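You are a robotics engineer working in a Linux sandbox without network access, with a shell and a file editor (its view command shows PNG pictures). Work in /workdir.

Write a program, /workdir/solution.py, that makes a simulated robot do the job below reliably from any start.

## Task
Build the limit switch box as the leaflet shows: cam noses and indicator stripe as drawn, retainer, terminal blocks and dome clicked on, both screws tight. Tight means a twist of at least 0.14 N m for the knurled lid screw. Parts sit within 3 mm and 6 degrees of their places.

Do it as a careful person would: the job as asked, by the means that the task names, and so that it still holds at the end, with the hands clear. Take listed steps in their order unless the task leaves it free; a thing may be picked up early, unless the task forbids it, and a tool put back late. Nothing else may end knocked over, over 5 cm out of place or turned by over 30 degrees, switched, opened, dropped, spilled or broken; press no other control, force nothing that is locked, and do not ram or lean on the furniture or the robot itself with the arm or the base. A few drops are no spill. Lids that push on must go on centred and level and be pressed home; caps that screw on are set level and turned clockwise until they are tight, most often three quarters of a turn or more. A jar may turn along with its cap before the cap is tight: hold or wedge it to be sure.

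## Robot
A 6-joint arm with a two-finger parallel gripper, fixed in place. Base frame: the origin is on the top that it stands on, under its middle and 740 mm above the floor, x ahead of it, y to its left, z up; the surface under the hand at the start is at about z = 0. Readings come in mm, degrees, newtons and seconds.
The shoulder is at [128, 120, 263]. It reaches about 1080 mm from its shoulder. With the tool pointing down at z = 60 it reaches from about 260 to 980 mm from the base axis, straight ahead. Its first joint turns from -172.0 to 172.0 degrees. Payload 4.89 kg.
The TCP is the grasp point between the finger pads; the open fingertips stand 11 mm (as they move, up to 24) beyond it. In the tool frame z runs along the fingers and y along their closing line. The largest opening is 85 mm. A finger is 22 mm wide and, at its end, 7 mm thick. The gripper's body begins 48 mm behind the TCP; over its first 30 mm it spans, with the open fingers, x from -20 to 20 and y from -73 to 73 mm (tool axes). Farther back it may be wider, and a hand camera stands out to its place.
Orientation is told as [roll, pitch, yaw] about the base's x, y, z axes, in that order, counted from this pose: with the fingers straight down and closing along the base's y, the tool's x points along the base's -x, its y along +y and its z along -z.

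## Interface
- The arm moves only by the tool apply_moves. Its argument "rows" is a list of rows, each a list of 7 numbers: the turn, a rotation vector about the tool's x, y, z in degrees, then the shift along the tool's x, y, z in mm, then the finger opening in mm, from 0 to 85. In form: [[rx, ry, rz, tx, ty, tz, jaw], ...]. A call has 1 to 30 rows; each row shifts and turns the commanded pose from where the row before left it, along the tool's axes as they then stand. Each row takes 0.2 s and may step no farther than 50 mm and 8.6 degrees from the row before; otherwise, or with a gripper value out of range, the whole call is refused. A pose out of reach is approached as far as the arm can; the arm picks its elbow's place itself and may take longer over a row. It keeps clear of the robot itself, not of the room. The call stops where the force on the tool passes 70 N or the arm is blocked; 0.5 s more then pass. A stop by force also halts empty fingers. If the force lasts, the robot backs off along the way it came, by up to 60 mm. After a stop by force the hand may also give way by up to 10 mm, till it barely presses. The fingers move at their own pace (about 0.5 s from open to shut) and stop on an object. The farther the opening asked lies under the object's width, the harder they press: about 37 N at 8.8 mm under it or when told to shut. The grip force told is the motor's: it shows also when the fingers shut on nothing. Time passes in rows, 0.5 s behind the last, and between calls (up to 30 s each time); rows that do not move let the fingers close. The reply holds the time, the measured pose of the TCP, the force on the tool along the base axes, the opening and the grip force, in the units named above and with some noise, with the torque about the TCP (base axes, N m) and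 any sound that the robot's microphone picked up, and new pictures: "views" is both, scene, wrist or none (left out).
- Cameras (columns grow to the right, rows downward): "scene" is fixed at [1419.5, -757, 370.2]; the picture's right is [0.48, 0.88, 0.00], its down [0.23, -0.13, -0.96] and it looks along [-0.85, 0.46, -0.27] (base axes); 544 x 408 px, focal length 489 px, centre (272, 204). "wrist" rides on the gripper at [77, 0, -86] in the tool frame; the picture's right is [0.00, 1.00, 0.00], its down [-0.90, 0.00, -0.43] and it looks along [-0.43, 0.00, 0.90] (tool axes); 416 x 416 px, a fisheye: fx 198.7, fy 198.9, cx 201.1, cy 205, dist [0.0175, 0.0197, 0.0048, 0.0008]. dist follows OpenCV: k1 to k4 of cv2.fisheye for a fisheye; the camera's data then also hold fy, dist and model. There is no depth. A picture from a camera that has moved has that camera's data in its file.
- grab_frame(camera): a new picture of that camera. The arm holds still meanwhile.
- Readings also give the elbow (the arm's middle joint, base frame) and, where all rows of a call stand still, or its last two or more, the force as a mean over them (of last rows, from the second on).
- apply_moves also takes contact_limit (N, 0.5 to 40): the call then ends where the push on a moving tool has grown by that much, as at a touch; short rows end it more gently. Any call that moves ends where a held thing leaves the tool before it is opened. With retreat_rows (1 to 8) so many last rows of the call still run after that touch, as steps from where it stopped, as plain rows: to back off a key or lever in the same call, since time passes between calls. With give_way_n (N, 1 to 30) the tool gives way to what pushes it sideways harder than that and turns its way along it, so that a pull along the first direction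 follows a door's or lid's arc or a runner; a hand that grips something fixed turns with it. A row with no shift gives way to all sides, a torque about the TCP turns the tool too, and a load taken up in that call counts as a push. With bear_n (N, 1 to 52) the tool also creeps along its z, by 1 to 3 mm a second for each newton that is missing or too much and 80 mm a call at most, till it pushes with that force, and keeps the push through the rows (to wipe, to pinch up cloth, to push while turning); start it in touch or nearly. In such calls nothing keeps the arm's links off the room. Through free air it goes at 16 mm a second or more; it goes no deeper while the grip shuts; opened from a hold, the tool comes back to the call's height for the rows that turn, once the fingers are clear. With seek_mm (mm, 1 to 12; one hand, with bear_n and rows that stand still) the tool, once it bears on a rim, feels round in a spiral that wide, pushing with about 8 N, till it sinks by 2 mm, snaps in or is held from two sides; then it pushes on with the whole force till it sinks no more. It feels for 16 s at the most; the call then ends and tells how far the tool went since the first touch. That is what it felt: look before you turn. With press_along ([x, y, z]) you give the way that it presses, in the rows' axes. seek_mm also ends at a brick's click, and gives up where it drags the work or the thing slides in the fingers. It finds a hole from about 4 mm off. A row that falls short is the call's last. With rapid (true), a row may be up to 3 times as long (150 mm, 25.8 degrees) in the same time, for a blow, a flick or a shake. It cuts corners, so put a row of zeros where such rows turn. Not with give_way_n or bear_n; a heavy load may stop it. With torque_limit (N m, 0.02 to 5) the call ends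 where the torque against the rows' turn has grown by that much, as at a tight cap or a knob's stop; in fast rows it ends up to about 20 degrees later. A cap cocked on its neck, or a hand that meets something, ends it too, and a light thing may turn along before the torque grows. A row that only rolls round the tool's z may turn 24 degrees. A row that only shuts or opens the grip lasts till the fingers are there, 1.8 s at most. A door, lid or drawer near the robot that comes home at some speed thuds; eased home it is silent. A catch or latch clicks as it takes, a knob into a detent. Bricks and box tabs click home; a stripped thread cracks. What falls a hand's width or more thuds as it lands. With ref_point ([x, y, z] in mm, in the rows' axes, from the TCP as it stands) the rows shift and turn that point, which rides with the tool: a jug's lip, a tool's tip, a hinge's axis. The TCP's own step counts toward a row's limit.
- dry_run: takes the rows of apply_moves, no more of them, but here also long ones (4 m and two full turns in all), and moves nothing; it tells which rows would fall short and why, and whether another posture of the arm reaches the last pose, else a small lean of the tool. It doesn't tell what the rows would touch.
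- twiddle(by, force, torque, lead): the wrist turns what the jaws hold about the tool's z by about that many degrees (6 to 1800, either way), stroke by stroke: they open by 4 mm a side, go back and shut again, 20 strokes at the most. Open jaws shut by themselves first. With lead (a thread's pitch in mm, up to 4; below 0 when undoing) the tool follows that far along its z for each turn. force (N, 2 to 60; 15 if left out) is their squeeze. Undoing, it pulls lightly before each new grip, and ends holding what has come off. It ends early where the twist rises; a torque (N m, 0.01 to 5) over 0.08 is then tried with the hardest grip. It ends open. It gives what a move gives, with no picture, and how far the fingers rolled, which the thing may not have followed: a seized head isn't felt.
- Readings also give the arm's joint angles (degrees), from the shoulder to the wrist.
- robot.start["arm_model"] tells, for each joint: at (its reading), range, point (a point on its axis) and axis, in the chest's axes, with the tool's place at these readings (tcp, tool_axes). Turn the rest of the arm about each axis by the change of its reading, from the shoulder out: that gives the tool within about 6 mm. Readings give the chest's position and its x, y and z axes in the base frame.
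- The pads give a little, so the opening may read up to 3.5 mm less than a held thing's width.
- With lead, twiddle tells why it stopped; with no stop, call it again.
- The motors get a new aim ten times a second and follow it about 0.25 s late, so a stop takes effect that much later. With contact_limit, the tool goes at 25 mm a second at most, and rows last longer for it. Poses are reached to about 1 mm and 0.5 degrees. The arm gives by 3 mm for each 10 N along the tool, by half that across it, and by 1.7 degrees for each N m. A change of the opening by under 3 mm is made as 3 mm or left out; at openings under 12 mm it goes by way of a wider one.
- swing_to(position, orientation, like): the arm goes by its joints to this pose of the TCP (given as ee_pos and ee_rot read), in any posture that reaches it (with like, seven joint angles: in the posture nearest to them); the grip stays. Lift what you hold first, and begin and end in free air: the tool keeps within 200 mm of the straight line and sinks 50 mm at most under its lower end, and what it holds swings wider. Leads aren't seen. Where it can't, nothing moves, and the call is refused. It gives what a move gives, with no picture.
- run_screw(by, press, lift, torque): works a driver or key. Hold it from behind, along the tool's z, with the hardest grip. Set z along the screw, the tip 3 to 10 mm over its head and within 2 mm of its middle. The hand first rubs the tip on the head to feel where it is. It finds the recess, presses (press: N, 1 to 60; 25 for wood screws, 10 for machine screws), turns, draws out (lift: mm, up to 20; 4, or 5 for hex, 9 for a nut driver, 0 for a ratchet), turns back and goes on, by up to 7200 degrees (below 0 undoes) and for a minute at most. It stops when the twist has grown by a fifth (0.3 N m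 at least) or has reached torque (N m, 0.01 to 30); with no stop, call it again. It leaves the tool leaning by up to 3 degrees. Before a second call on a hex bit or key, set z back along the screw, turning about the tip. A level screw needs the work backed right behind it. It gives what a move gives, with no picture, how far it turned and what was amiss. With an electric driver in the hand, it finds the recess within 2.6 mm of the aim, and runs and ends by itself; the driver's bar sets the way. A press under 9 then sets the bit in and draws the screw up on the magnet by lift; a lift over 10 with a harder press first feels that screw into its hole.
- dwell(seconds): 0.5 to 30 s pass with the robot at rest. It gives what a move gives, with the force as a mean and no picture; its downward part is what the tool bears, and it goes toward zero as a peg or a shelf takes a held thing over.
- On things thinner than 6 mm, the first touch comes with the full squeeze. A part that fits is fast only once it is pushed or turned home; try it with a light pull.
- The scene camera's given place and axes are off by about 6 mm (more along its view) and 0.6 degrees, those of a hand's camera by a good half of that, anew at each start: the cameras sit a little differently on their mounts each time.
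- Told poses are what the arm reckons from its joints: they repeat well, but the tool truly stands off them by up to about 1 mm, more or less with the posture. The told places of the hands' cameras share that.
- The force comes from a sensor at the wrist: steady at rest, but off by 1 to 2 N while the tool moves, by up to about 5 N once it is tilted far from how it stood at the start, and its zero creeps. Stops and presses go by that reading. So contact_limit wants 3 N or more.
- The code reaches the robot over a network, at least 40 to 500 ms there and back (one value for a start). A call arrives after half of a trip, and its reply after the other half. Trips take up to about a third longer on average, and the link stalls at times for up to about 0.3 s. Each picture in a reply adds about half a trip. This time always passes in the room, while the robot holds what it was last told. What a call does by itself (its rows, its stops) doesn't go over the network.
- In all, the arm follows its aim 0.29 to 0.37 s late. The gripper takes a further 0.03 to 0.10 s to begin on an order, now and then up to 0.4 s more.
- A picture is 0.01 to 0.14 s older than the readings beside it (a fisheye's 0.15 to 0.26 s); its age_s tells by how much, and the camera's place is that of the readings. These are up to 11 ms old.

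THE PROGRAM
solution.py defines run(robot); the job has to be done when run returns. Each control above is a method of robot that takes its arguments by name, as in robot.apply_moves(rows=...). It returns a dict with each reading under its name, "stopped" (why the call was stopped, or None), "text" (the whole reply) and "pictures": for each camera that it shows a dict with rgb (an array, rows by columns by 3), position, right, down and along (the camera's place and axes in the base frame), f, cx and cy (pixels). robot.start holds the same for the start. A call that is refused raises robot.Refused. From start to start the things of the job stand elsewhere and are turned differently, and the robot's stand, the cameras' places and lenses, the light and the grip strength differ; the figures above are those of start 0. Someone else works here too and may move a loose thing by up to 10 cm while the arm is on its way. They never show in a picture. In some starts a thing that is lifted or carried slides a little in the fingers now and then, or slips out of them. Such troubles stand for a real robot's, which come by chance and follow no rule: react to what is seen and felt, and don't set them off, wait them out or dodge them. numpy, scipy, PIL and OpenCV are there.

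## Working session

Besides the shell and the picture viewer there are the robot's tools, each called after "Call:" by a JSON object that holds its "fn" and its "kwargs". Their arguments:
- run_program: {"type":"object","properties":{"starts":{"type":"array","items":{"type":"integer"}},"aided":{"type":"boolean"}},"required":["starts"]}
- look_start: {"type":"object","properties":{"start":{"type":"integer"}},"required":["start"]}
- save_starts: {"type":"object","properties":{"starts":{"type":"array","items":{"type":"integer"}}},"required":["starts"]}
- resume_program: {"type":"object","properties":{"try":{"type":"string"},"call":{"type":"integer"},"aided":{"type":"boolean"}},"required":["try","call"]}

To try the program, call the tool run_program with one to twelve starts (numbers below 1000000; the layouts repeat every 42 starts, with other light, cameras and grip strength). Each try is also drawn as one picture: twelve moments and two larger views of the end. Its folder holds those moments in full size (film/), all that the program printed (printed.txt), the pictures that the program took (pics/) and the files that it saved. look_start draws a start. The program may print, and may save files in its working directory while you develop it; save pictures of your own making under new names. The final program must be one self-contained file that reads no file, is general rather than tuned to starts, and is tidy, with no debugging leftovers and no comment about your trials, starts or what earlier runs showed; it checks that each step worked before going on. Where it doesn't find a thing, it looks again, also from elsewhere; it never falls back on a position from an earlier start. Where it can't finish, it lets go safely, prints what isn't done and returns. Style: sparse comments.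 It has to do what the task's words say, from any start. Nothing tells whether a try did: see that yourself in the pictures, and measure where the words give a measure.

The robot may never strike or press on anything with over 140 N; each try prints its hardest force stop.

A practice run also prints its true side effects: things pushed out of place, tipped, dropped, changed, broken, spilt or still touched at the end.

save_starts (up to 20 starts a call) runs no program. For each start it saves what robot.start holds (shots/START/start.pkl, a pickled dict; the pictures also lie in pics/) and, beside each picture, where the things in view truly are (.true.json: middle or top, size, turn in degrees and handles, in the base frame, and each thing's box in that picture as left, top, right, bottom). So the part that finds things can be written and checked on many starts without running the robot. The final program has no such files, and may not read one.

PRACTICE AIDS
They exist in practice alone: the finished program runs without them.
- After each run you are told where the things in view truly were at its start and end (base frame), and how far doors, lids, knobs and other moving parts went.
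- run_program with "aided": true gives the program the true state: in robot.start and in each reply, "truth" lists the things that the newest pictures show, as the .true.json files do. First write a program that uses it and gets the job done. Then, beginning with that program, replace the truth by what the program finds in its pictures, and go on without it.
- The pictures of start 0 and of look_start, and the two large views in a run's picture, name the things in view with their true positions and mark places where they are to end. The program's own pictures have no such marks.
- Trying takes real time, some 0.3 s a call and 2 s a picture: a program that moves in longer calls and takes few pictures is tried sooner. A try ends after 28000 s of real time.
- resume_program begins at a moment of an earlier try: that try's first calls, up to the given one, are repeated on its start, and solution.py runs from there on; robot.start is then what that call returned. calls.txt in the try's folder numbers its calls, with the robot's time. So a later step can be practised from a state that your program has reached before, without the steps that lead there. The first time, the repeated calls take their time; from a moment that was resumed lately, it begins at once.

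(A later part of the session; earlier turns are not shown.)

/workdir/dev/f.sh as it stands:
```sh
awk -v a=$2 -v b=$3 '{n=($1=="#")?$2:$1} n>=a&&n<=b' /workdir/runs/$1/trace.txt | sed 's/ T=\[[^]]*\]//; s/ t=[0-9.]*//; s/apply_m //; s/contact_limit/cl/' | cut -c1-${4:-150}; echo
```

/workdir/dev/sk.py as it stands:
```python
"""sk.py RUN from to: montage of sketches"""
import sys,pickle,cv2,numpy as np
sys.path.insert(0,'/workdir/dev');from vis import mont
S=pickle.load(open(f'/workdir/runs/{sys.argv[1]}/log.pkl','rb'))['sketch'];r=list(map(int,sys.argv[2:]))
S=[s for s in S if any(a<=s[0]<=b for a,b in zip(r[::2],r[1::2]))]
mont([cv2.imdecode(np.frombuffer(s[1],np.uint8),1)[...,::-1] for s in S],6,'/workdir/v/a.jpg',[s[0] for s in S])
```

Call:
{"fn": "run_program", "kwargs": {"starts": [357,478,237,241,242,243,244,245,246,247,248,249], "aided": true}}

```text
start 357: the program ran to its end; ended at 1884 s after 756 calls; force stops 0; side effects: none; picture: runs/033_start357/film.png
truly, at the start (base frame, mm): shaft bush middle [751.0, 420.0, 9.0], turned -142.0 degrees; cam shaft middle [544.0, 325.0, 51.0], turned 45.0 degrees; red cam middle [598.0, 46.0, 5.0], turned 81.0 degrees; cam spacer middle [720.0, 87.0, 5.0], turned 86.0 degrees; green cam middle [905.0, 345.0, 5.0], turned 153.0 degrees; microswitch middle [607.0, 266.0, 5.0], turned 24.0 degrees; microswitch middle [281.0, -259.0, 5.0], turned -25.0 degrees; switch insulator middle [363.0, 91.0, 4.0], turned 47.0 degrees; switch box lid middle [450.0, -98.0, 30.0], turned 117.0 degrees; indicator drum middle [684.0, 522.0, 8.0], turned -66.0 degrees; switch retainer middle [186.0, -109.0, 6.0], turned 17.0 degrees; grey terminal block middle [375.0, 146.0, 8.0], turned -124.0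 degrees; blue terminal block middle [782.0, 373.0, 8.0], turned 139.0 degrees; yellow terminal block middle [667.0, 336.0, 8.0], turned -100.0 degrees; knurled lid screw middle [737.0, 316.0, 6.0], turned 30.0 degrees; knurled lid screw middle [365.0, 239.0, 6.0], turned 174.0 degrees
truly, at the end (base frame, mm): switch box lid middle [509.0, 127.0, 64.0], turned -135.0 degrees; indicator drum middle [510.0, 127.0, 101.0], turned -135.0 degrees; knurled lid screw middle [458.0, 76.0, 59.0], turned 133.0 degrees; knurled lid screw middle [560.0, 178.0, 59.0], turned -170.0 degrees; clear dome middle [509.0, 127.0, 102.0], turned 31.0 degrees; limit switch box leaflet middle [247.0, 362.0, 133.0], turned 43.0 degrees
The limit switch box is built.
calls 756 pics 211 real 1885 cpu 153 done 17 mishaps 2

start 478: the program ran to its end; ended at 1595 s after 614 calls; force stops 0; side effects: none; picture: runs/033_start478/film.png
truly, at the start (base frame, mm): shaft bush middle [342.0, -836.0, 9.0], turned -59.0 degrees; cam shaft middle [445.0, -665.0, 51.0], turned -90.0 degrees; red cam middle [196.0, -520.0, 5.0], turned 117.0 degrees; cam spacer middle [196.0, -755.0, 5.0], turned -155.0 degrees; green cam middle [135.0, -732.0, 5.0], turned 175.0 degrees; microswitch middle [213.0, -54.0, 5.0], turned 176.0 degrees; microswitch middle [345.0, -215.0, 5.0], turned -23.0 degrees; switch insulator middle [313.0, -347.0, 4.0], turned -90.0 degrees; switch box lid middle [133.0, -414.0, 30.0], turned 177.0 degrees; indicator drum middle [522.0, -723.0, 8.0], turned -12.0 degrees; switch retainer middle [229.0, -259.0, 6.0], turned -127.0 degrees; grey terminal block middle [279.0, -812.0, 8.0], turned -61.0 degrees; blue terminal block middle [281.0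, -672.0, 8.0], turned -148.0 degrees; yellow terminal block middle [141.0, -657.0, 8.0], turned 127.0 degrees; knurled lid screw middle [539.0, -863.0, 6.0], turned -33.0 degrees; knurled lid screw middle [350.0, -917.0, 6.0], turned 107.0 degrees
truly, at the end (base frame, mm): switch box lid middle [330.0, -500.0, 64.0], turned -90.0 degrees; indicator drum middle [330.0, -500.0, 101.0], turned -90.0 degrees; knurled lid screw middle [330.0, -572.0, 59.0], turned 176.0 degrees; knurled lid screw middle [330.0, -428.0, 59.0], turned 120.0 degrees; clear dome middle [330.0, -500.0, 102.0], turned 137.0 degrees; limit switch box leaflet middle [619.0, -452.0, 133.0], turned -99.0 degrees
The limit switch box is built.
calls 614 pics 172 real 1673 cpu 128 done 17 mishaps 0

start 237: the program ran to its end; ended at 2106 s after 882 calls; force stops 0; side effects: none; picture: runs/033_start237/film.png
truly, at the start (base frame, mm): shaft bush middle [750.0, -333.0, 9.0], turned 167.0 degrees; cam shaft middle [665.0, -255.0, 51.0], turned 0.0 degrees; red cam middle [718.0, -493.0, 5.0], turned 29.0 degrees; cam spacer middle [850.0, -376.0, 5.0], turned 33.0 degrees; green cam middle [875.0, -226.0, 5.0], turned 144.0 degrees; microswitch middle [532.0, -548.0, 5.0], turned -110.0 degrees; microswitch middle [473.0, -466.0, 5.0], turned 10.0 degrees; switch insulator middle [119.0, -350.0, 4.0], turned 158.0 degrees; switch box lid middle [273.0, -358.0, 30.0], turned -164.0 degrees; indicator drum middle [867.0, -155.0, 8.0], turned 170.0 degrees; switch retainer middle [193.0, -488.0, 6.0], turned -2.0 degrees; grey terminal block middle [991.0, -398.0, 8.0], turned -140.0 degrees; blue terminal block middle [483.0, -211.0, 8.0], turned 84.0 degrees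; yellow terminal block middle [962.0, -224.0, 8.0], turned -140.0 degrees; knurled lid screw middle [826.0, -313.0, 6.0], turned -9.0 degrees; knurled lid screw middle [702.0, -413.0, 6.0], turned -25.0 degrees
truly, at the end (base frame, mm): switch box lid middle [500.0, -370.0, 64.0], turned 180.0 degrees; indicator drum middle [500.0, -370.0, 101.0], turned 180.0 degrees; knurled lid screw middle [572.0, -370.0, 59.0], turned 71.0 degrees; knurled lid screw middle [428.0, -370.0, 59.0], turned 54.0 degrees; clear dome middle [500.0, -370.0, 102.0], turned 118.0 degrees; limit switch box leaflet middle [573.0, -46.0, 133.0], turned 0.0 degrees
The limit switch box is built.
calls 882 pics 244 real 2139 cpu 170 done 17 mishaps 4

start 241: the program ran to its end; ended at 1578 s after 616 calls; force stops 0; side effects: none; picture: runs/033_start241/film.png
truly, at the start (base frame, mm): shaft bush middle [777.0, -468.0, 9.0], turned 53.0 degrees; cam shaft middle [715.0, -155.0, 51.0], turned 0.0 degrees; red cam middle [726.0, -411.0, 5.0], turned 26.0 degrees; cam spacer middle [941.0, -234.0, 5.0], turned -170.0 degrees; green cam middle [578.0, -442.0, 5.0], turned 16.0 degrees; microswitch middle [351.0, -321.0, 5.0], turned 12.0 degrees; microswitch middle [471.0, -459.0, 5.0], turned 169.0 degrees; switch insulator middle [161.0, -374.0, 4.0], turned 168.0 degrees; switch box lid middle [336.0, -184.0, 30.0], turned -66.0 degrees; indicator drum middle [830.0, -365.0, 8.0], turned -63.0 degrees; switch retainer middle [202.0, -364.0, 6.0], turned -18.0 degrees; grey terminal block middle [472.0, -372.0, 8.0], turned 170.0 degrees; blue terminal block middle [711.0, -471.0, 8.0], turned -6.0 degrees; yellow terminal block middle [730.0, -356.0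, 8.0], turned -15.0 degrees; knurled lid screw middle [937.0, -353.0, 6.0], turned 144.0 degrees; knurled lid screw middle [545.0, -154.0, 6.0], turned 155.0 degrees
truly, at the end (base frame, mm): switch box lid middle [550.0, -270.0, 64.0], turned 0.0 degrees; indicator drum middle [550.0, -271.0, 101.0], turned 0.0 degrees; knurled lid screw middle [478.0, -270.0, 59.0], turned 116.0 degrees; knurled lid screw middle [622.0, -270.0, 59.0], turned 87.0 degrees; clear dome middle [550.0, -270.0, 102.0], turned 24.0 degrees; limit switch box leaflet middle [562.0, 49.0, 133.0], turned 2.0 degrees
The limit switch box is built.
calls 616 pics 170 real 1661 cpu 131 done 17 mishaps 1

start 242: the program ran to its end; ended at 1862 s after 694 calls; force stops 0; side effects: none; picture: runs/033_start242/film.png
truly, at the start (base frame, mm): shaft bush middle [562.0, -528.0, 9.0], turned -96.0 degrees; cam shaft middle [665.0, -255.0, 51.0], turned 0.0 degrees; red cam middle [898.0, -479.0, 5.0], turned 169.0 degrees; green cam middle [651.0, -449.0, 5.0], turned 92.0 degrees; microswitch middle [241.0, -297.0, 5.0], turned -175.0 degrees; microswitch middle [341.0, -217.0, 5.0], turned -10.0 degrees; switch insulator middle [114.0, -642.0, 4.0], turned 149.0 degrees; switch box lid middle [445.0, -583.0, 30.0], turned 46.0 degrees; indicator drum middle [764.0, -152.0, 8.0], turned -44.0 degrees; switch retainer middle [120.0, -360.0, 6.0], turned -8.0 degrees; grey terminal block middle [633.0, -319.0, 8.0], turned -115.0 degrees; blue terminal block middle [899.0, -382.0, 8.0], turned 117.0 degrees; yellow terminal block middle [490.0, -451.0, 8.0], turned -144.0 degrees; knurled lid screw middle [778.0, -502.0, 6.0], turned 47.0 degrees; knurled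 lid screw middle [797.0, -375.0, 6.0], turned -66.0 degrees; clear dome middle [477.0, -225.0, 13.0], turned 63.0 degrees
truly, at the end (base frame, mm): switch box lid middle [500.0, -370.0, 64.0], turned 0.0 degrees; indicator drum middle [500.0, -370.0, 101.0], turned 0.0 degrees; knurled lid screw middle [572.0, -370.0, 59.0], turned 84.0 degrees; knurled lid screw middle [428.0, -370.0, 59.0], turned 55.0 degrees; clear dome middle [500.0, -370.0, 102.0], turned 48.0 degrees; limit switch box leaflet middle [466.0, -35.0, 133.0], turned -6.0 degrees
The limit switch box is built.
calls 694 pics 201 real 1870 cpu 140 done 17 mishaps 0

start 243: the program ran to its end; ended at 1799 s after 673 calls; force stops 0; side effects: none; picture: runs/033_start243/film.png
truly, at the start (base frame, mm): shaft bush middle [698.0, -277.0, 9.0], turned 60.0 degrees; cam shaft middle [715.0, -205.0, 51.0], turned 0.0 degrees; red cam middle [669.0, -466.0, 5.0], turned 105.0 degrees; cam spacer middle [751.0, -566.0, 5.0], turned 78.0 degrees; green cam middle [621.0, -472.0, 5.0], turned 65.0 degrees; microswitch middle [333.0, -559.0, 5.0], turned -148.0 degrees; microswitch middle [452.0, -192.0, 5.0], turned 176.0 degrees; switch insulator middle [304.0, -182.0, 4.0], turned 27.0 degrees; switch box lid middle [320.0, -340.0, 30.0], turned 114.0 degrees; indicator drum middle [816.0, -370.0, 8.0], turned -170.0 degrees; switch retainer middle [152.0, -302.0, 6.0], turned -11.0 degrees; grey terminal block middle [735.0, -506.0, 8.0], turned 72.0 degrees; blue terminal block middle [552.0, -436.0, 8.0], turned -105.0 degrees; yellow terminal block middle [809.0, -323.0, 8.0], turned -97.0 degrees; knurled lid screw middle [657.0, -336.0, 6.0], turned 94.0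 degrees; knurled lid screw middle [709.0, -346.0, 6.0], turned -63.0 degrees
truly, at the end (base frame, mm): switch box lid middle [550.0, -320.0, 64.0], turned 180.0 degrees; indicator drum middle [550.0, -320.0, 101.0], turned -180.0 degrees; knurled lid screw middle [478.0, -320.0, 59.0], turned 120.0 degrees; knurled lid screw middle [622.0, -320.0, 59.0], turned 89.0 degrees; clear dome middle [550.0, -320.0, 102.0], turned -41.0 degrees; limit switch box leaflet middle [583.0, -8.0, 133.0], turned 4.0 degrees
The limit switch box is built.
calls 673 pics 191 real 1785 cpu 134 done 17 mishaps 0

start 244: the program ran to its end; ended at 2045 s after 772 calls; force stops 0; side effects: none; picture: runs/033_start244/film.png
truly, at the start (base frame, mm): shaft bush middle [565.0, -491.0, 9.0], turned 49.0 degrees; cam shaft middle [665.0, -255.0, 51.0], turned 0.0 degrees; red cam middle [473.0, -299.0, 5.0], turned -150.0 degrees; cam spacer middle [647.0, -366.0, 5.0], turned -135.0 degrees; green cam middle [894.0, -409.0, 5.0], turned 97.0 degrees; microswitch middle [210.0, -302.0, 5.0], turned 165.0 degrees; microswitch middle [297.0, -631.0, 5.0], turned -13.0 degrees; switch insulator middle [323.0, -474.0, 4.0], turned 115.0 degrees; switch box lid middle [451.0, -595.0, 30.0], turned -72.0 degrees; indicator drum middle [454.0, -246.0, 8.0], turned 33.0 degrees; switch retainer middle [265.0, -556.0, 6.0], turned 27.0 degrees; grey terminal block middle [548.0, -583.0, 8.0], turned -175.0 degrees; blue terminal block middle [762.0, -87.0, 8.0], turned -85.0 degrees; yellow terminal block middle [644.0, -454.0, 8.0], turned 57.0 degrees; knurled lid screw middle [840.0, -562.0, 6.0], turned -107.0 degrees; knurled lid screw middle [693.0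, -530.0, 6.0], turned -33.0 degrees
truly, at the end (base frame, mm): switch box lid middle [500.0, -370.0, 64.0], turned 0.0 degrees; indicator drum middle [500.0, -370.0, 101.0], turned 0.0 degrees; knurled lid screw middle [572.0, -370.0, 59.0], turned 34.0 degrees; knurled lid screw middle [428.0, -370.0, 59.0], turned 119.0 degrees; clear dome middle [500.0, -370.0, 102.0], turned -108.0 degrees; limit switch box leaflet middle [370.0, -43.0, 133.0], turned 7.0 degrees
The limit switch box is built.
calls 772 pics 221 real 2031 cpu 155 done 17 mishaps 1

start 245: the program ran to its end; ended at 1692 s after 700 calls; force stops 0; side effects: none; picture: runs/033_start245/film.png
truly, at the start (base frame, mm): shaft bush middle [814.0, -205.0, 9.0], turned -8.0 degrees; cam shaft middle [615.0, -255.0, 51.0], turned 0.0 degrees; red cam middle [520.0, -513.0, 5.0], turned -90.0 degrees; cam spacer middle [420.0, -499.0, 5.0], turned 134.0 degrees; green cam middle [590.0, -412.0, 5.0], turned -119.0 degrees; microswitch middle [276.0, -690.0, 5.0], turned -54.0 degrees; microswitch middle [254.0, -534.0, 5.0], turned -143.0 degrees; switch insulator middle [293.0, -363.0, 4.0], turned 170.0 degrees; switch box lid middle [118.0, -262.0, 30.0], turned -23.0 degrees; indicator drum middle [730.0, -380.0, 8.0], turned 69.0 degrees; switch retainer middle [196.0, -458.0, 6.0], turned -1.0 degrees; grey terminal block middle [495.0, -244.0, 8.0], turned -161.0 degrees; blue terminal block middle [790.0, -337.0, 8.0], turned -157.0 degrees; yellow terminal block middle [634.0, -348.0, 8.0], turned 162.0 degrees; knurled lid screw middle [432.0, -225.0, 6.0], turned -71.0 degrees; knurled lid screw middle [733.0, -646.0, 6.0], turned 89.0 degrees
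truly, at the end (base frame, mm): switch box lid middle [450.0, -370.0, 64.0], turned 0.0 degrees; indicator drum middle [450.0, -370.0, 101.0], turned 0.0 degrees; knurled lid screw middle [378.0, -370.0, 59.0], turned 111.0 degrees; knurled lid screw middle [522.0, -370.0, 59.0], turned 25.0 degrees; clear dome middle [450.0, -370.0, 102.0], turned -6.0 degrees; limit switch box leaflet middle [491.0, -13.0, 133.0], turned 0.0 degrees
The limit switch box is built.
calls 700 pics 205 real 1790 cpu 135 done 17 mishaps 0

start 246: the program ran to its end; ended at 1885 s after 773 calls; force stops 0; side effects: none; picture: runs/033_start246/film.png
truly, at the start (base frame, mm): shaft bush middle [558.0, -130.0, 9.0], turned -147.0 degrees; cam shaft middle [715.0, -205.0, 51.0], turned 0.0 degrees; red cam middle [632.0, -212.0, 5.0], turned -78.0 degrees; cam spacer middle [711.0, -306.0, 5.0], turned -154.0 degrees; green cam middle [940.0, -323.0, 5.0], turned -168.0 degrees; microswitch middle [385.0, -358.0, 5.0], turned -14.0 degrees; microswitch middle [537.0, -473.0, 5.0], turned 23.0 degrees; switch insulator middle [413.0, -508.0, 4.0], turned -100.0 degrees; switch box lid middle [320.0, -239.0, 30.0], turned -24.0 degrees; indicator drum middle [753.0, -468.0, 8.0], turned 85.0 degrees; switch retainer middle [202.0, -274.0, 6.0], turned -21.0 degrees; grey terminal block middle [521.0, -177.0, 8.0], turned -144.0 degrees; blue terminal block middle [867.0, -298.0, 8.0], turned -166.0 degrees; yellow terminal block middle [868.0, -183.0, 8.0], turned -50.0 degrees; knurled lid screw middle [771.0, -99.0, 6.0], turned 12.0 degrees; knurled lid screw middle [650.0, -345.0, 13.0], turned -38.0 degrees
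truly, at the end (base frame, mm): switch box lid middle [550.0, -320.0, 64.0], turned 0.0 degrees; indicator drum middle [550.0, -320.0, 101.0], turned 1.0 degrees; knurled lid screw middle [478.0, -320.0, 59.0], turned 114.0 degrees; knurled lid screw middle [622.0, -320.0, 59.0], turned 85.0 degrees; clear dome middle [550.0, -320.0, 102.0], turned -102.0 degrees; limit switch box leaflet middle [448.0, 6.0, 133.0], turned 0.0 degrees
The limit switch box is built.
calls 773 pics 221 real 2047 cpu 144 done 17 mishaps 2

start 247: the program ran to its end; ended at 2387 s after 1096 calls; force stops 0; side effects: none; picture: runs/033_start247/film.png
truly, at the start (base frame, mm): shaft bush middle [509.0, -550.0, 9.0], turned 108.0 degrees; cam shaft middle [715.0, -255.0, 51.0], turned 0.0 degrees; red cam middle [719.0, -441.0, 5.0], turned 167.0 degrees; cam spacer middle [894.0, -398.0, 5.0], turned 107.0 degrees; green cam middle [967.0, -290.0, 5.0], turned 128.0 degrees; microswitch middle [478.0, -635.0, 5.0], turned 161.0 degrees; microswitch middle [339.0, -586.0, 5.0], turned -160.0 degrees; switch insulator middle [195.0, -490.0, 4.0], turned 44.0 degrees; switch box lid middle [326.0, -342.0, 30.0], turned 179.0 degrees; indicator drum middle [704.0, -313.0, 8.0], turned -87.0 degrees; switch retainer middle [171.0, -413.0, 6.0], turned 29.0 degrees; grey terminal block middle [845.0, -322.0, 8.0], turned -45.0 degrees; blue terminal block middle [579.0, -508.0, 8.0], turned -55.0 degrees; yellow terminal block middle [978.0, -203.0, 8.0], turned 107.0 degrees; knurled lid screw middle [471.0, -285.0, 6.0], turned -173.0 degrees; knurled lid screw middle [858.0, -252.0, 6.0], turned 67.0 degrees
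truly, at the end (base frame, mm): cam shaft middle [553.0, -375.0, 60.0], turned 0.0 degrees; switch box lid middle [554.0, -377.0, 67.0], turned -173.0 degrees; indicator drum middle [704.0, -313.0, 8.0], turned -87.0 degrees; knurled lid screw middle [478.0, -370.0, 59.0], turned 167.0 degrees; knurled lid screw middle [530.0, -550.0, 6.0], turned -49.0 degrees; clear dome middle [543.0, -204.0, 13.0], turned -102.0 degrees
Trouble: the lid screw could not be fitted.
Not fitted: lid screw, indicator drum, dome
calls 1096 pics 278 real 2546 cpu 200 done 14 mishaps 17

start 248: the program ran to its end; ended at 1718 s after 631 calls; force stops 0; side effects: none; picture: runs/033_start248/film.png
truly, at the start (base frame, mm): shaft bush middle [512.0, -318.0, 9.0], turned 61.0 degrees; cam shaft middle [785.0, -226.0, 51.0], turned -45.0 degrees; red cam middle [802.0, -457.0, 5.0], turned -132.0 degrees; cam spacer middle [550.0, -465.0, 5.0], turned 58.0 degrees; green cam middle [824.0, -388.0, 5.0], turned -104.0 degrees; microswitch middle [569.0, -342.0, 5.0], turned -91.0 degrees; microswitch middle [677.0, -129.0, 5.0], turned -5.0 degrees; switch insulator middle [190.0, -91.0, 4.0], turned -161.0 degrees; switch box lid middle [368.0, -81.0, 30.0], turned -19.0 degrees; indicator drum middle [731.0, -457.0, 8.0], turned 90.0 degrees; switch retainer middle [416.0, 28.0, 6.0], turned -36.0 degrees; grey terminal block middle [678.0, -374.0, 8.0], turned 100.0 degrees; blue terminal block middle [793.0, -517.0, 8.0], turned -164.0 degrees; yellow terminal block middle [495.0, -377.0, 8.0], turned -58.0 degrees; knurled lid screw middle [703.0, -308.0, 6.0], turned 4.0 degrees; knurled lid screw middle [909.0, -329.0, 6.0], turned -1.0 degrees
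truly, at the end (base frame, mm): switch box lid middle [587.0, -191.0, 64.0], turned -45.0 degrees; indicator drum middle [587.0, -191.0, 101.0], turned 135.0 degrees; knurled lid screw middle [536.0, -140.0, 59.0], turned 134.0 degrees; knurled lid screw middle [638.0, -242.0, 59.0], turned 128.0 degrees; clear dome middle [587.0, -191.0, 102.0], turned 134.0 degrees; limit switch box leaflet middle [732.0, 124.0, 133.0], turned -37.0 degrees
The limit switch box is built.
calls 631 pics 174 real 1744 cpu 130 done 17 mishaps 0

start 249: the program ran to its end; ended at 2128 s after 868 calls; force stops 0; side effects: none; picture: runs/033_start249/film.png
truly, at the start (base frame, mm): shaft bush middle [358.0, -375.0, 9.0], turned -8.0 degrees; cam shaft middle [665.0, -255.0, 51.0], turned 0.0 degrees; red cam middle [481.0, -247.0, 5.0], turned -94.0 degrees; cam spacer middle [548.0, -272.0, 5.0], turned 144.0 degrees; green cam middle [786.0, -429.0, 5.0], turned 103.0 degrees; microswitch middle [195.0, -229.0, 5.0], turned -96.0 degrees; microswitch middle [388.0, -556.0, 5.0], turned -178.0 degrees; switch insulator middle [298.0, -391.0, 4.0], turned -40.0 degrees; switch box lid middle [101.0, -314.0, 30.0], turned -3.0 degrees; indicator drum middle [932.0, -414.0, 8.0], turned -64.0 degrees; switch retainer middle [198.0, -569.0, 6.0], turned -30.0 degrees; grey terminal block middle [607.0, -482.0, 8.0], turned -100.0 degrees; blue terminal block middle [640.0, -392.0, 8.0], turned -154.0 degrees; yellow terminal block middle [901.0, -559.0, 8.0], turned 6.0 degrees; knurled lid screw middle [673.0, -480.0, 6.0], turned 160.0 degrees; knurled lid screw middle [858.0, -548.0, 6.0], turned 62.0 degrees
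truly, at the end (base frame, mm): switch box lid middle [500.0, -370.0, 64.0], turned 0.0 degrees; indicator drum middle [500.0, -371.0, 101.0], turned 0.0 degrees; knurled lid screw middle [428.0, -370.0, 59.0], turned 115.0 degrees; knurled lid screw middle [572.0, -370.0, 59.0], turned 128.0 degrees; clear dome middle [500.0, -370.0, 102.0], turned -48.0 degrees; limit switch box leaflet middle [621.0, -104.0, 133.0], turned -2.0 degrees
The limit switch box is built.
calls 868 pics 244 real 2167 cpu 175 done 17 mishaps 6
```

```bash
cd /workdir; W=150 bash dev/brief.sh 033_start247 | head -48; grep "^#" runs/033_start247/trace.txt | grep "inspect\|CHECK" | cut -c1-100 | sed -n '1,6p;24,44p'
```

```text
# 183 pre 0.0 0.77 [ 3.4  1.1 -0. ]
# 183 MISHAP the green cam is not where it was
# 187 examine [ 967.4 -291.1    2.8] {green ca:(0.02 -0.05)}
# 361 MISHAP the blue terminal block does not go in
# 478 pre 0.67 0.51 [ 1.7  0.6 -0.1]
# 522 MISHAP the lid has slid in the fingers
# 553 found lid screw [ 452.3 -286.7    3.8] 97 83 0.43
# 555 pre 0.32 0.43 [ 0.2 -1.1 -0.1]
# 560 MISHAP the fingers did not close on the lid screw
# 584 hold 1 0.59 [ 0.6 -1.8  0.7] [ 2.1 -0.  -1.9]
# 586 FORCED skew [-0.3 -1. ]
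# 587 hold 1 0.61 [-0.   1.4 -0. ] [-0.   0.   4.3]
# 587 drift 0.35 [ 0.3 -1.1  1.2] 0.0
# 590 dab (0 0) 14.2
# 592 dab (2 0) 14.1
# 594 dab (-2 0) 14.1
# 596 dab (1 1.7) 14.2
# 598 dab (-1 -1.7) 14.2
# 601 dab (-1 1.7) 14.1
# 603 dab (1 -1.7) 14.2
# 605 dab (3.8 0) 14.2
# 607 dab (-3.8 0) 0.1
# 655 FORCED skew [0.1 0.7]
# 656 drift 0.27 [ 0.3 -0.2  0.1] 0.08
# 659 dab (0 0) 13.3
# 661 dab (2 0) 12.9
# 663 dab (-2 0) 13.2
# 665 dab (1 1.7) 13.2
# 667 dab (-1 -1.7) 13.0
# 669 dab (-1 1.7) 13.2
# 671 dab (1 -1.7) 12.9
# 673 dab (3.8 0) 13.0
# 675 dab (-3.8 0) 12.9
# 676 MISHAP the lid screw does not go in
# 693 drift 0.22 [0.  0.3 0.3] 0.08
# 695 dab (0 0) 12.3
# 697 dab (2 0) 12.3
# 699 dab (-2 0) 12.2
# 701 dab (1 1.7) 12.2
# 703 dab (-1 -1.7) 12.3
# 705 dab (-1 1.7) 12.2
# 707 dab (1 -1.7) 12.3
# 709 dab (3.8 0) 0.1
# 725 inspect lid screw 0.33 [ 2.3 13.8 -3.1] [ 0.6 -1.7 -0. ]
# 727 pre 0.42 0.33 [ 2.8 -0.5 -0.1]
# 727 MISHAP the lid screw is not where it was
# 732 inspect lid screw 0.35 [ 2.  13.9 -4. ] [ 0.9 -1.6 -0. ]
# 734 pre 0.41 0.35 [-2.4  3.2 -0.1]
# 54 CHECKPOINT 0 t 124.8 real 129 cpu 15
# 78 inspect bush 0.72 [ 0.2 -0.7 -0.6] [-0.6 -0.5 -0. ]
# 90 inspect bush 0.7 [ 0.2 -0.9 -0.5] [-0.6 -0.3 -0. ]
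# 90 CHECKPOINT 1 t 195.4 real 214 cpu 19
# 116 inspect shaft 0.51 [-0.4 -0.  -0.8] [ 1.5  0.5 -1.5]
# 116 CHECKPOINT 2 t 246.1 real 275 cpu 21
# 401 CHECKPOINT 10 t 820.0 real 896 cpu 66
# 457 inspect yellow terminal block 0.72 [-0.9  0.5  1. ] [0.8 0.5 0.7]
# 467 inspect yellow terminal block 0.72 [-0.6 -0.1 -0.4] [0.3 0.2 0. ]
# 467 CHECKPOINT 11 t 963.8 real 1040 cpu 81
# 509 inspect grey terminal block 0.62 [-0.3  0.   0.7] [ 0.4 -0.1 -0.2]
# 509 CHECKPOINT 12 t 1064.2 real 1159 cpu 103
# 549 inspect lid 0.73 [ 0.3  0.1 -0.1] [ 0.2 -0.1 -0. ]
# 549 CHECKPOINT 13 t 1138.3 real 1241 cpu 109
# 619 inspect lid screw 0.63 [ 0.1 -0.2  3.8] [ 0.2 -0.3 -0. ]
# 629 inspect lid screw 0.62 [ 0.2  0.2 -0.9] [ 0.6 -0.3 -0. ]
# 629 CHECKPOINT 14 t 1417.1 real 1553 cpu 121
# 725 inspect lid screw 0.33 [ 2.3 13.8 -3.1] [ 0.6 -1.7 -0. ]
# 732 inspect lid screw 0.35 [ 2.  13.9 -4. ] [ 0.9 -1.6 -0. ]
# 742 inspect lid screw 0.32 [ 2.1 13.5 -3.8] [ 0.8 -1.6 -0. ]
# 752 inspect lid screw 0.35 [ 2.3 13.5 -2.6] [ 0.2 -1.8  0. ]
# 765 inspect lid screw 0.34 [ 2.9 14.1 -4. ] [ 1.3 -1.6 -0. ]
# 775 inspect lid screw 0.32 [ 3.5 14.4 -3.1] [ 0.8 -1.9 -0. ]
# 785 inspect lid screw 0.33 [ 3.1 13.8 -4.3] [ 0.8 -1.7 -0. ]
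# 796 inspect lid screw 0.3 [ 3.1 13.9 -3.6] [ 0.7 -1.7 -0. ]
# 806 inspect lid screw 0.33 [ 3.6 13.6 -2. ] [ 0.1 -2.   0. ]
# 947 inspect lid screw 0.68 [2.7 0.1 8.4] [ 2.5  1.6 -0. ]
```

```bash
cd /workdir && sh dev/f.sh 033_start247 550 590 165 | grep -v " pic "; python3 dev/sk.py 033_start247 549 660
```

```text
550 {n:8, j:85} p=[489.8, -247.8, 85.8] r=[0.1, -14.8, 80.0] F=[-0.01, -0.41, -0.18] o=85.3 g=0.0 
552 {n:23, j:85} p=[501.4, -314.8, 85.5] r=[0.1, -15.1, -59.9] F=[-1.0, 0.98, 0.33] o=85.3 g=0.1 
# 553 examine [ 483.8 -283.4    6.6] {lid scre:(0.43 0.43)}
# 553 found lid screw [ 452.3 -286.7    3.8] 97 83 0.43
# 553 staging 293 -16 -16 35
554 {n:17, j:35} p=[521.0, -273.5, 69.5] r=[0.1, -15.9, -147.7] F=[-0.9, 0.78, -0.15] o=35.3 g=0.0 
# 555 pre 0.32 0.43 [ 0.2 -1.1 -0.1]
556 {n:4, j:35} p=[521.0, -273.9, 57.4] r=[0.0, -15.9, -147.7] F=[-1.3, 0.53, -0.26] o=35.3 g=0.1 
557 {cl:6, n:8, j:35} p=[521.2, -273.8, 29.7] r=[0.0, -15.9, -147.6] F=[-1.17, 0.58, 0.08] o=35.3 g=0.1 
558 {n:3, j:0} p=[521.2, -273.8, 29.7] r=[0.0, -15.9, -147.7] F=[-1.17, 0.66, 0.18] o=0.0 g=36.5 
# 558 closed 17.2 0.0 36.5
559 {n:3, j:35} p=[521.2, -273.8, 29.6] r=[0.0, -15.9, -147.7] F=[-1.19, 0.62, 0.16] o=34.9 g=0.0 
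560 {n:5, j:35} p=[521.0, -273.6, 69.2] r=[0.1, -15.9, -147.7] F=[-1.63, 0.73, -0.53] o=34.9 g=0.1 
# 560 MISHAP the fingers did not close on the lid screw
561 {n:9, j:85} p=[449.8, -282.3, 86.1] r=[0.0, -15.1, -179.8] F=[-0.98, 0.27, -0.03] o=85.3 g=0.1 
563 {n:20, j:85} p=[503.8, -313.7, 86.6] r=[0.0, -15.1, -60.0] F=[-1.04, 1.0, 0.24] o=85.3 g=0.0 
# 564 examine [ 485.5 -282.5    7.8] {lid scre:(0.65 0.65)}
# 564 found lid screw [ 443.5 -256.9    1.3] 53 83 0.65
# 564 staging 282 0 0 35
565 {n:27, j:35} p=[492.3, -293.7, 67.1] r=[-0.2, 0.0, 105.3] F=[-0.67, 0.41, 0.21] o=34.9 g=0.1 
# 566 pre 0.55 0.65 [-0.5  0.7 -0. ]
567 {n:4, j:35} p=[491.6, -293.0, 55.7] r=[-0.2, 0.0, 105.3] F=[-0.57, 0.34, -0.15] o=34.9 g=0.1 
568 {cl:6, n:8, j:35} p=[491.9, -293.6, 27.7] r=[-0.2, 0.0, 105.3] F=[-0.77, 0.19, -0.03] o=34.9 g=0.0 
569 {n:3, j:0} p=[491.9, -293.7, 27.9] r=[-0.1, 0.0, 105.3] F=[-0.99, 0.1, 0.48] o=21.2 g=48.9 
# 569 closed 17.2 21.2 48.9
570 {n:5, j:0} p=[491.7, -293.3, 58.0] r=[-0.2, 0.0, 105.3] F=[-0.92, 0.56, -0.63] o=21.2 g=48.8 
571 {n:12, j:0} p=[326.9, -410.0, 59.8] r=[-0.2, -0.1, 80.4] F=[-0.33, 0.05, -0.1] o=21.2 g=49.2 
572 {cl:4, n:7, j:0} p=[327.4, -410.7, 27.6] r=[-0.2, -0.1, 80.4] F=[-0.4, 0.4, 0.6] o=21.2 g=49.0 stopped in row 7: touch
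573 {n:3, j:31} p=[327.4, -410.7, 27.6] r=[-0.2, -0.1, 80.4] F=[-0.62, 0.37, 0.27] o=31.7 g=0.1 
574 {n:5, j:31} p=[327.6, -410.2, 73.1] r=[-0.2, -0.1, 80.4] F=[-0.62, 0.79, 0.27] o=31.7 g=0.1 
575 {n:6, j:85} p=[338.0, -348.0, 84.4] r=[-0.2, -14.8, 79.9] F=[-0.17, 0.38, 0.11] o=85.3 g=0.1 
577 {n:19, j:85} p=[359.9, -405.8, 84.4] r=[0.1, -15.2, -39.9] F=[-1.05, 1.17, 0.2] o=85.3 g=0.1 
# 578 examine [ 332.  -383.2    5.7] {lid scre:(0.61 0.61)}
# 578 found lid screw [ 302.5 -354.6    0.7] 22 83 0.61
# 578 fitting 60 48 -35 31
579 {n:14, j:31} p=[331.7, -425.9, 64.4] r=[0.2, 47.9, -67.5] F=[0.24, -0.18, -0.74] o=31.3 g=0.0 
# 580 pre 0.65 0.61 [-1.  -0.5 -0.3]
581 {n:4, j:31} p=[331.7, -426.2, 52.3] r=[0.2, 47.9, -67.5] F=[-0.23, -0.35, -0.34] o=31.3 g=0.1 
582 {cl:6, n:8, j:31} p=[332.3, -426.5, 24.0] r=[0.2, 47.9, -67.5] F=[0.34, -0.64, -0.5] o=31.3 g=0.1 
583 {n:3, j:0} p=[332.3, -426.5, 24.0] r=[0.2, 47.9, -67.5] F=[0.41, -0.89, -0.19] o=17.6 g=48.4 
# 583 closed 17.2 17.6 48.4
# 584 hold 1 0.59 [ 0.6 -1.8  0.7] [ 2.1 -0.  -1.9]
585 {n:5, j:0} p=[332.3, -426.5, 64.2] r=[0.2, 47.9, -67.5] F=[-0.02, -0.37, -0.59] o=17.6 g=48.4 
586 {n:18, j:0} p=[469.1, -358.2, 167.3] r=[3.8, -35.5, -61.4] F=[-1.66, 2.64, -0.15] o=17.6 g=48.9 
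# 586 FORCED skew [-0.3 -1. ]
# 587 hold 1 0.61 [-0.   1.4 -0. ] [-0.   0.   4.3]
# 587 hold 29 0.67 [-0.2  0.2  0. ] [-0.  -0.1  1.3]
# 587 drift 0.35 [ 0.3 -1.1  1.2] 0.0
588 {n:4, j:0} p=[469.9, -357.4, 163.4] r=[0.9, -35.8, -56.4] F=[-1.54, 2.67, 1.64] o=17.6 g=48.8 
589 {n:4, j:0} p=[470.0, -358.6, 163.6] r=[1.1, -35.8, -56.4] F=[-1.52, 3.66, 2.79] o=17.6 g=48.7 
590 {cl:4, n:6, j:0} p=[470.0, -358.4, 163.6] r=[0.9, -35.7, -56.4] F=[-1.5, 2.6, 0.9] o=17.6 g=49.1 stopped in row 2: touch
# 590 dab (0 0) 14.2
```

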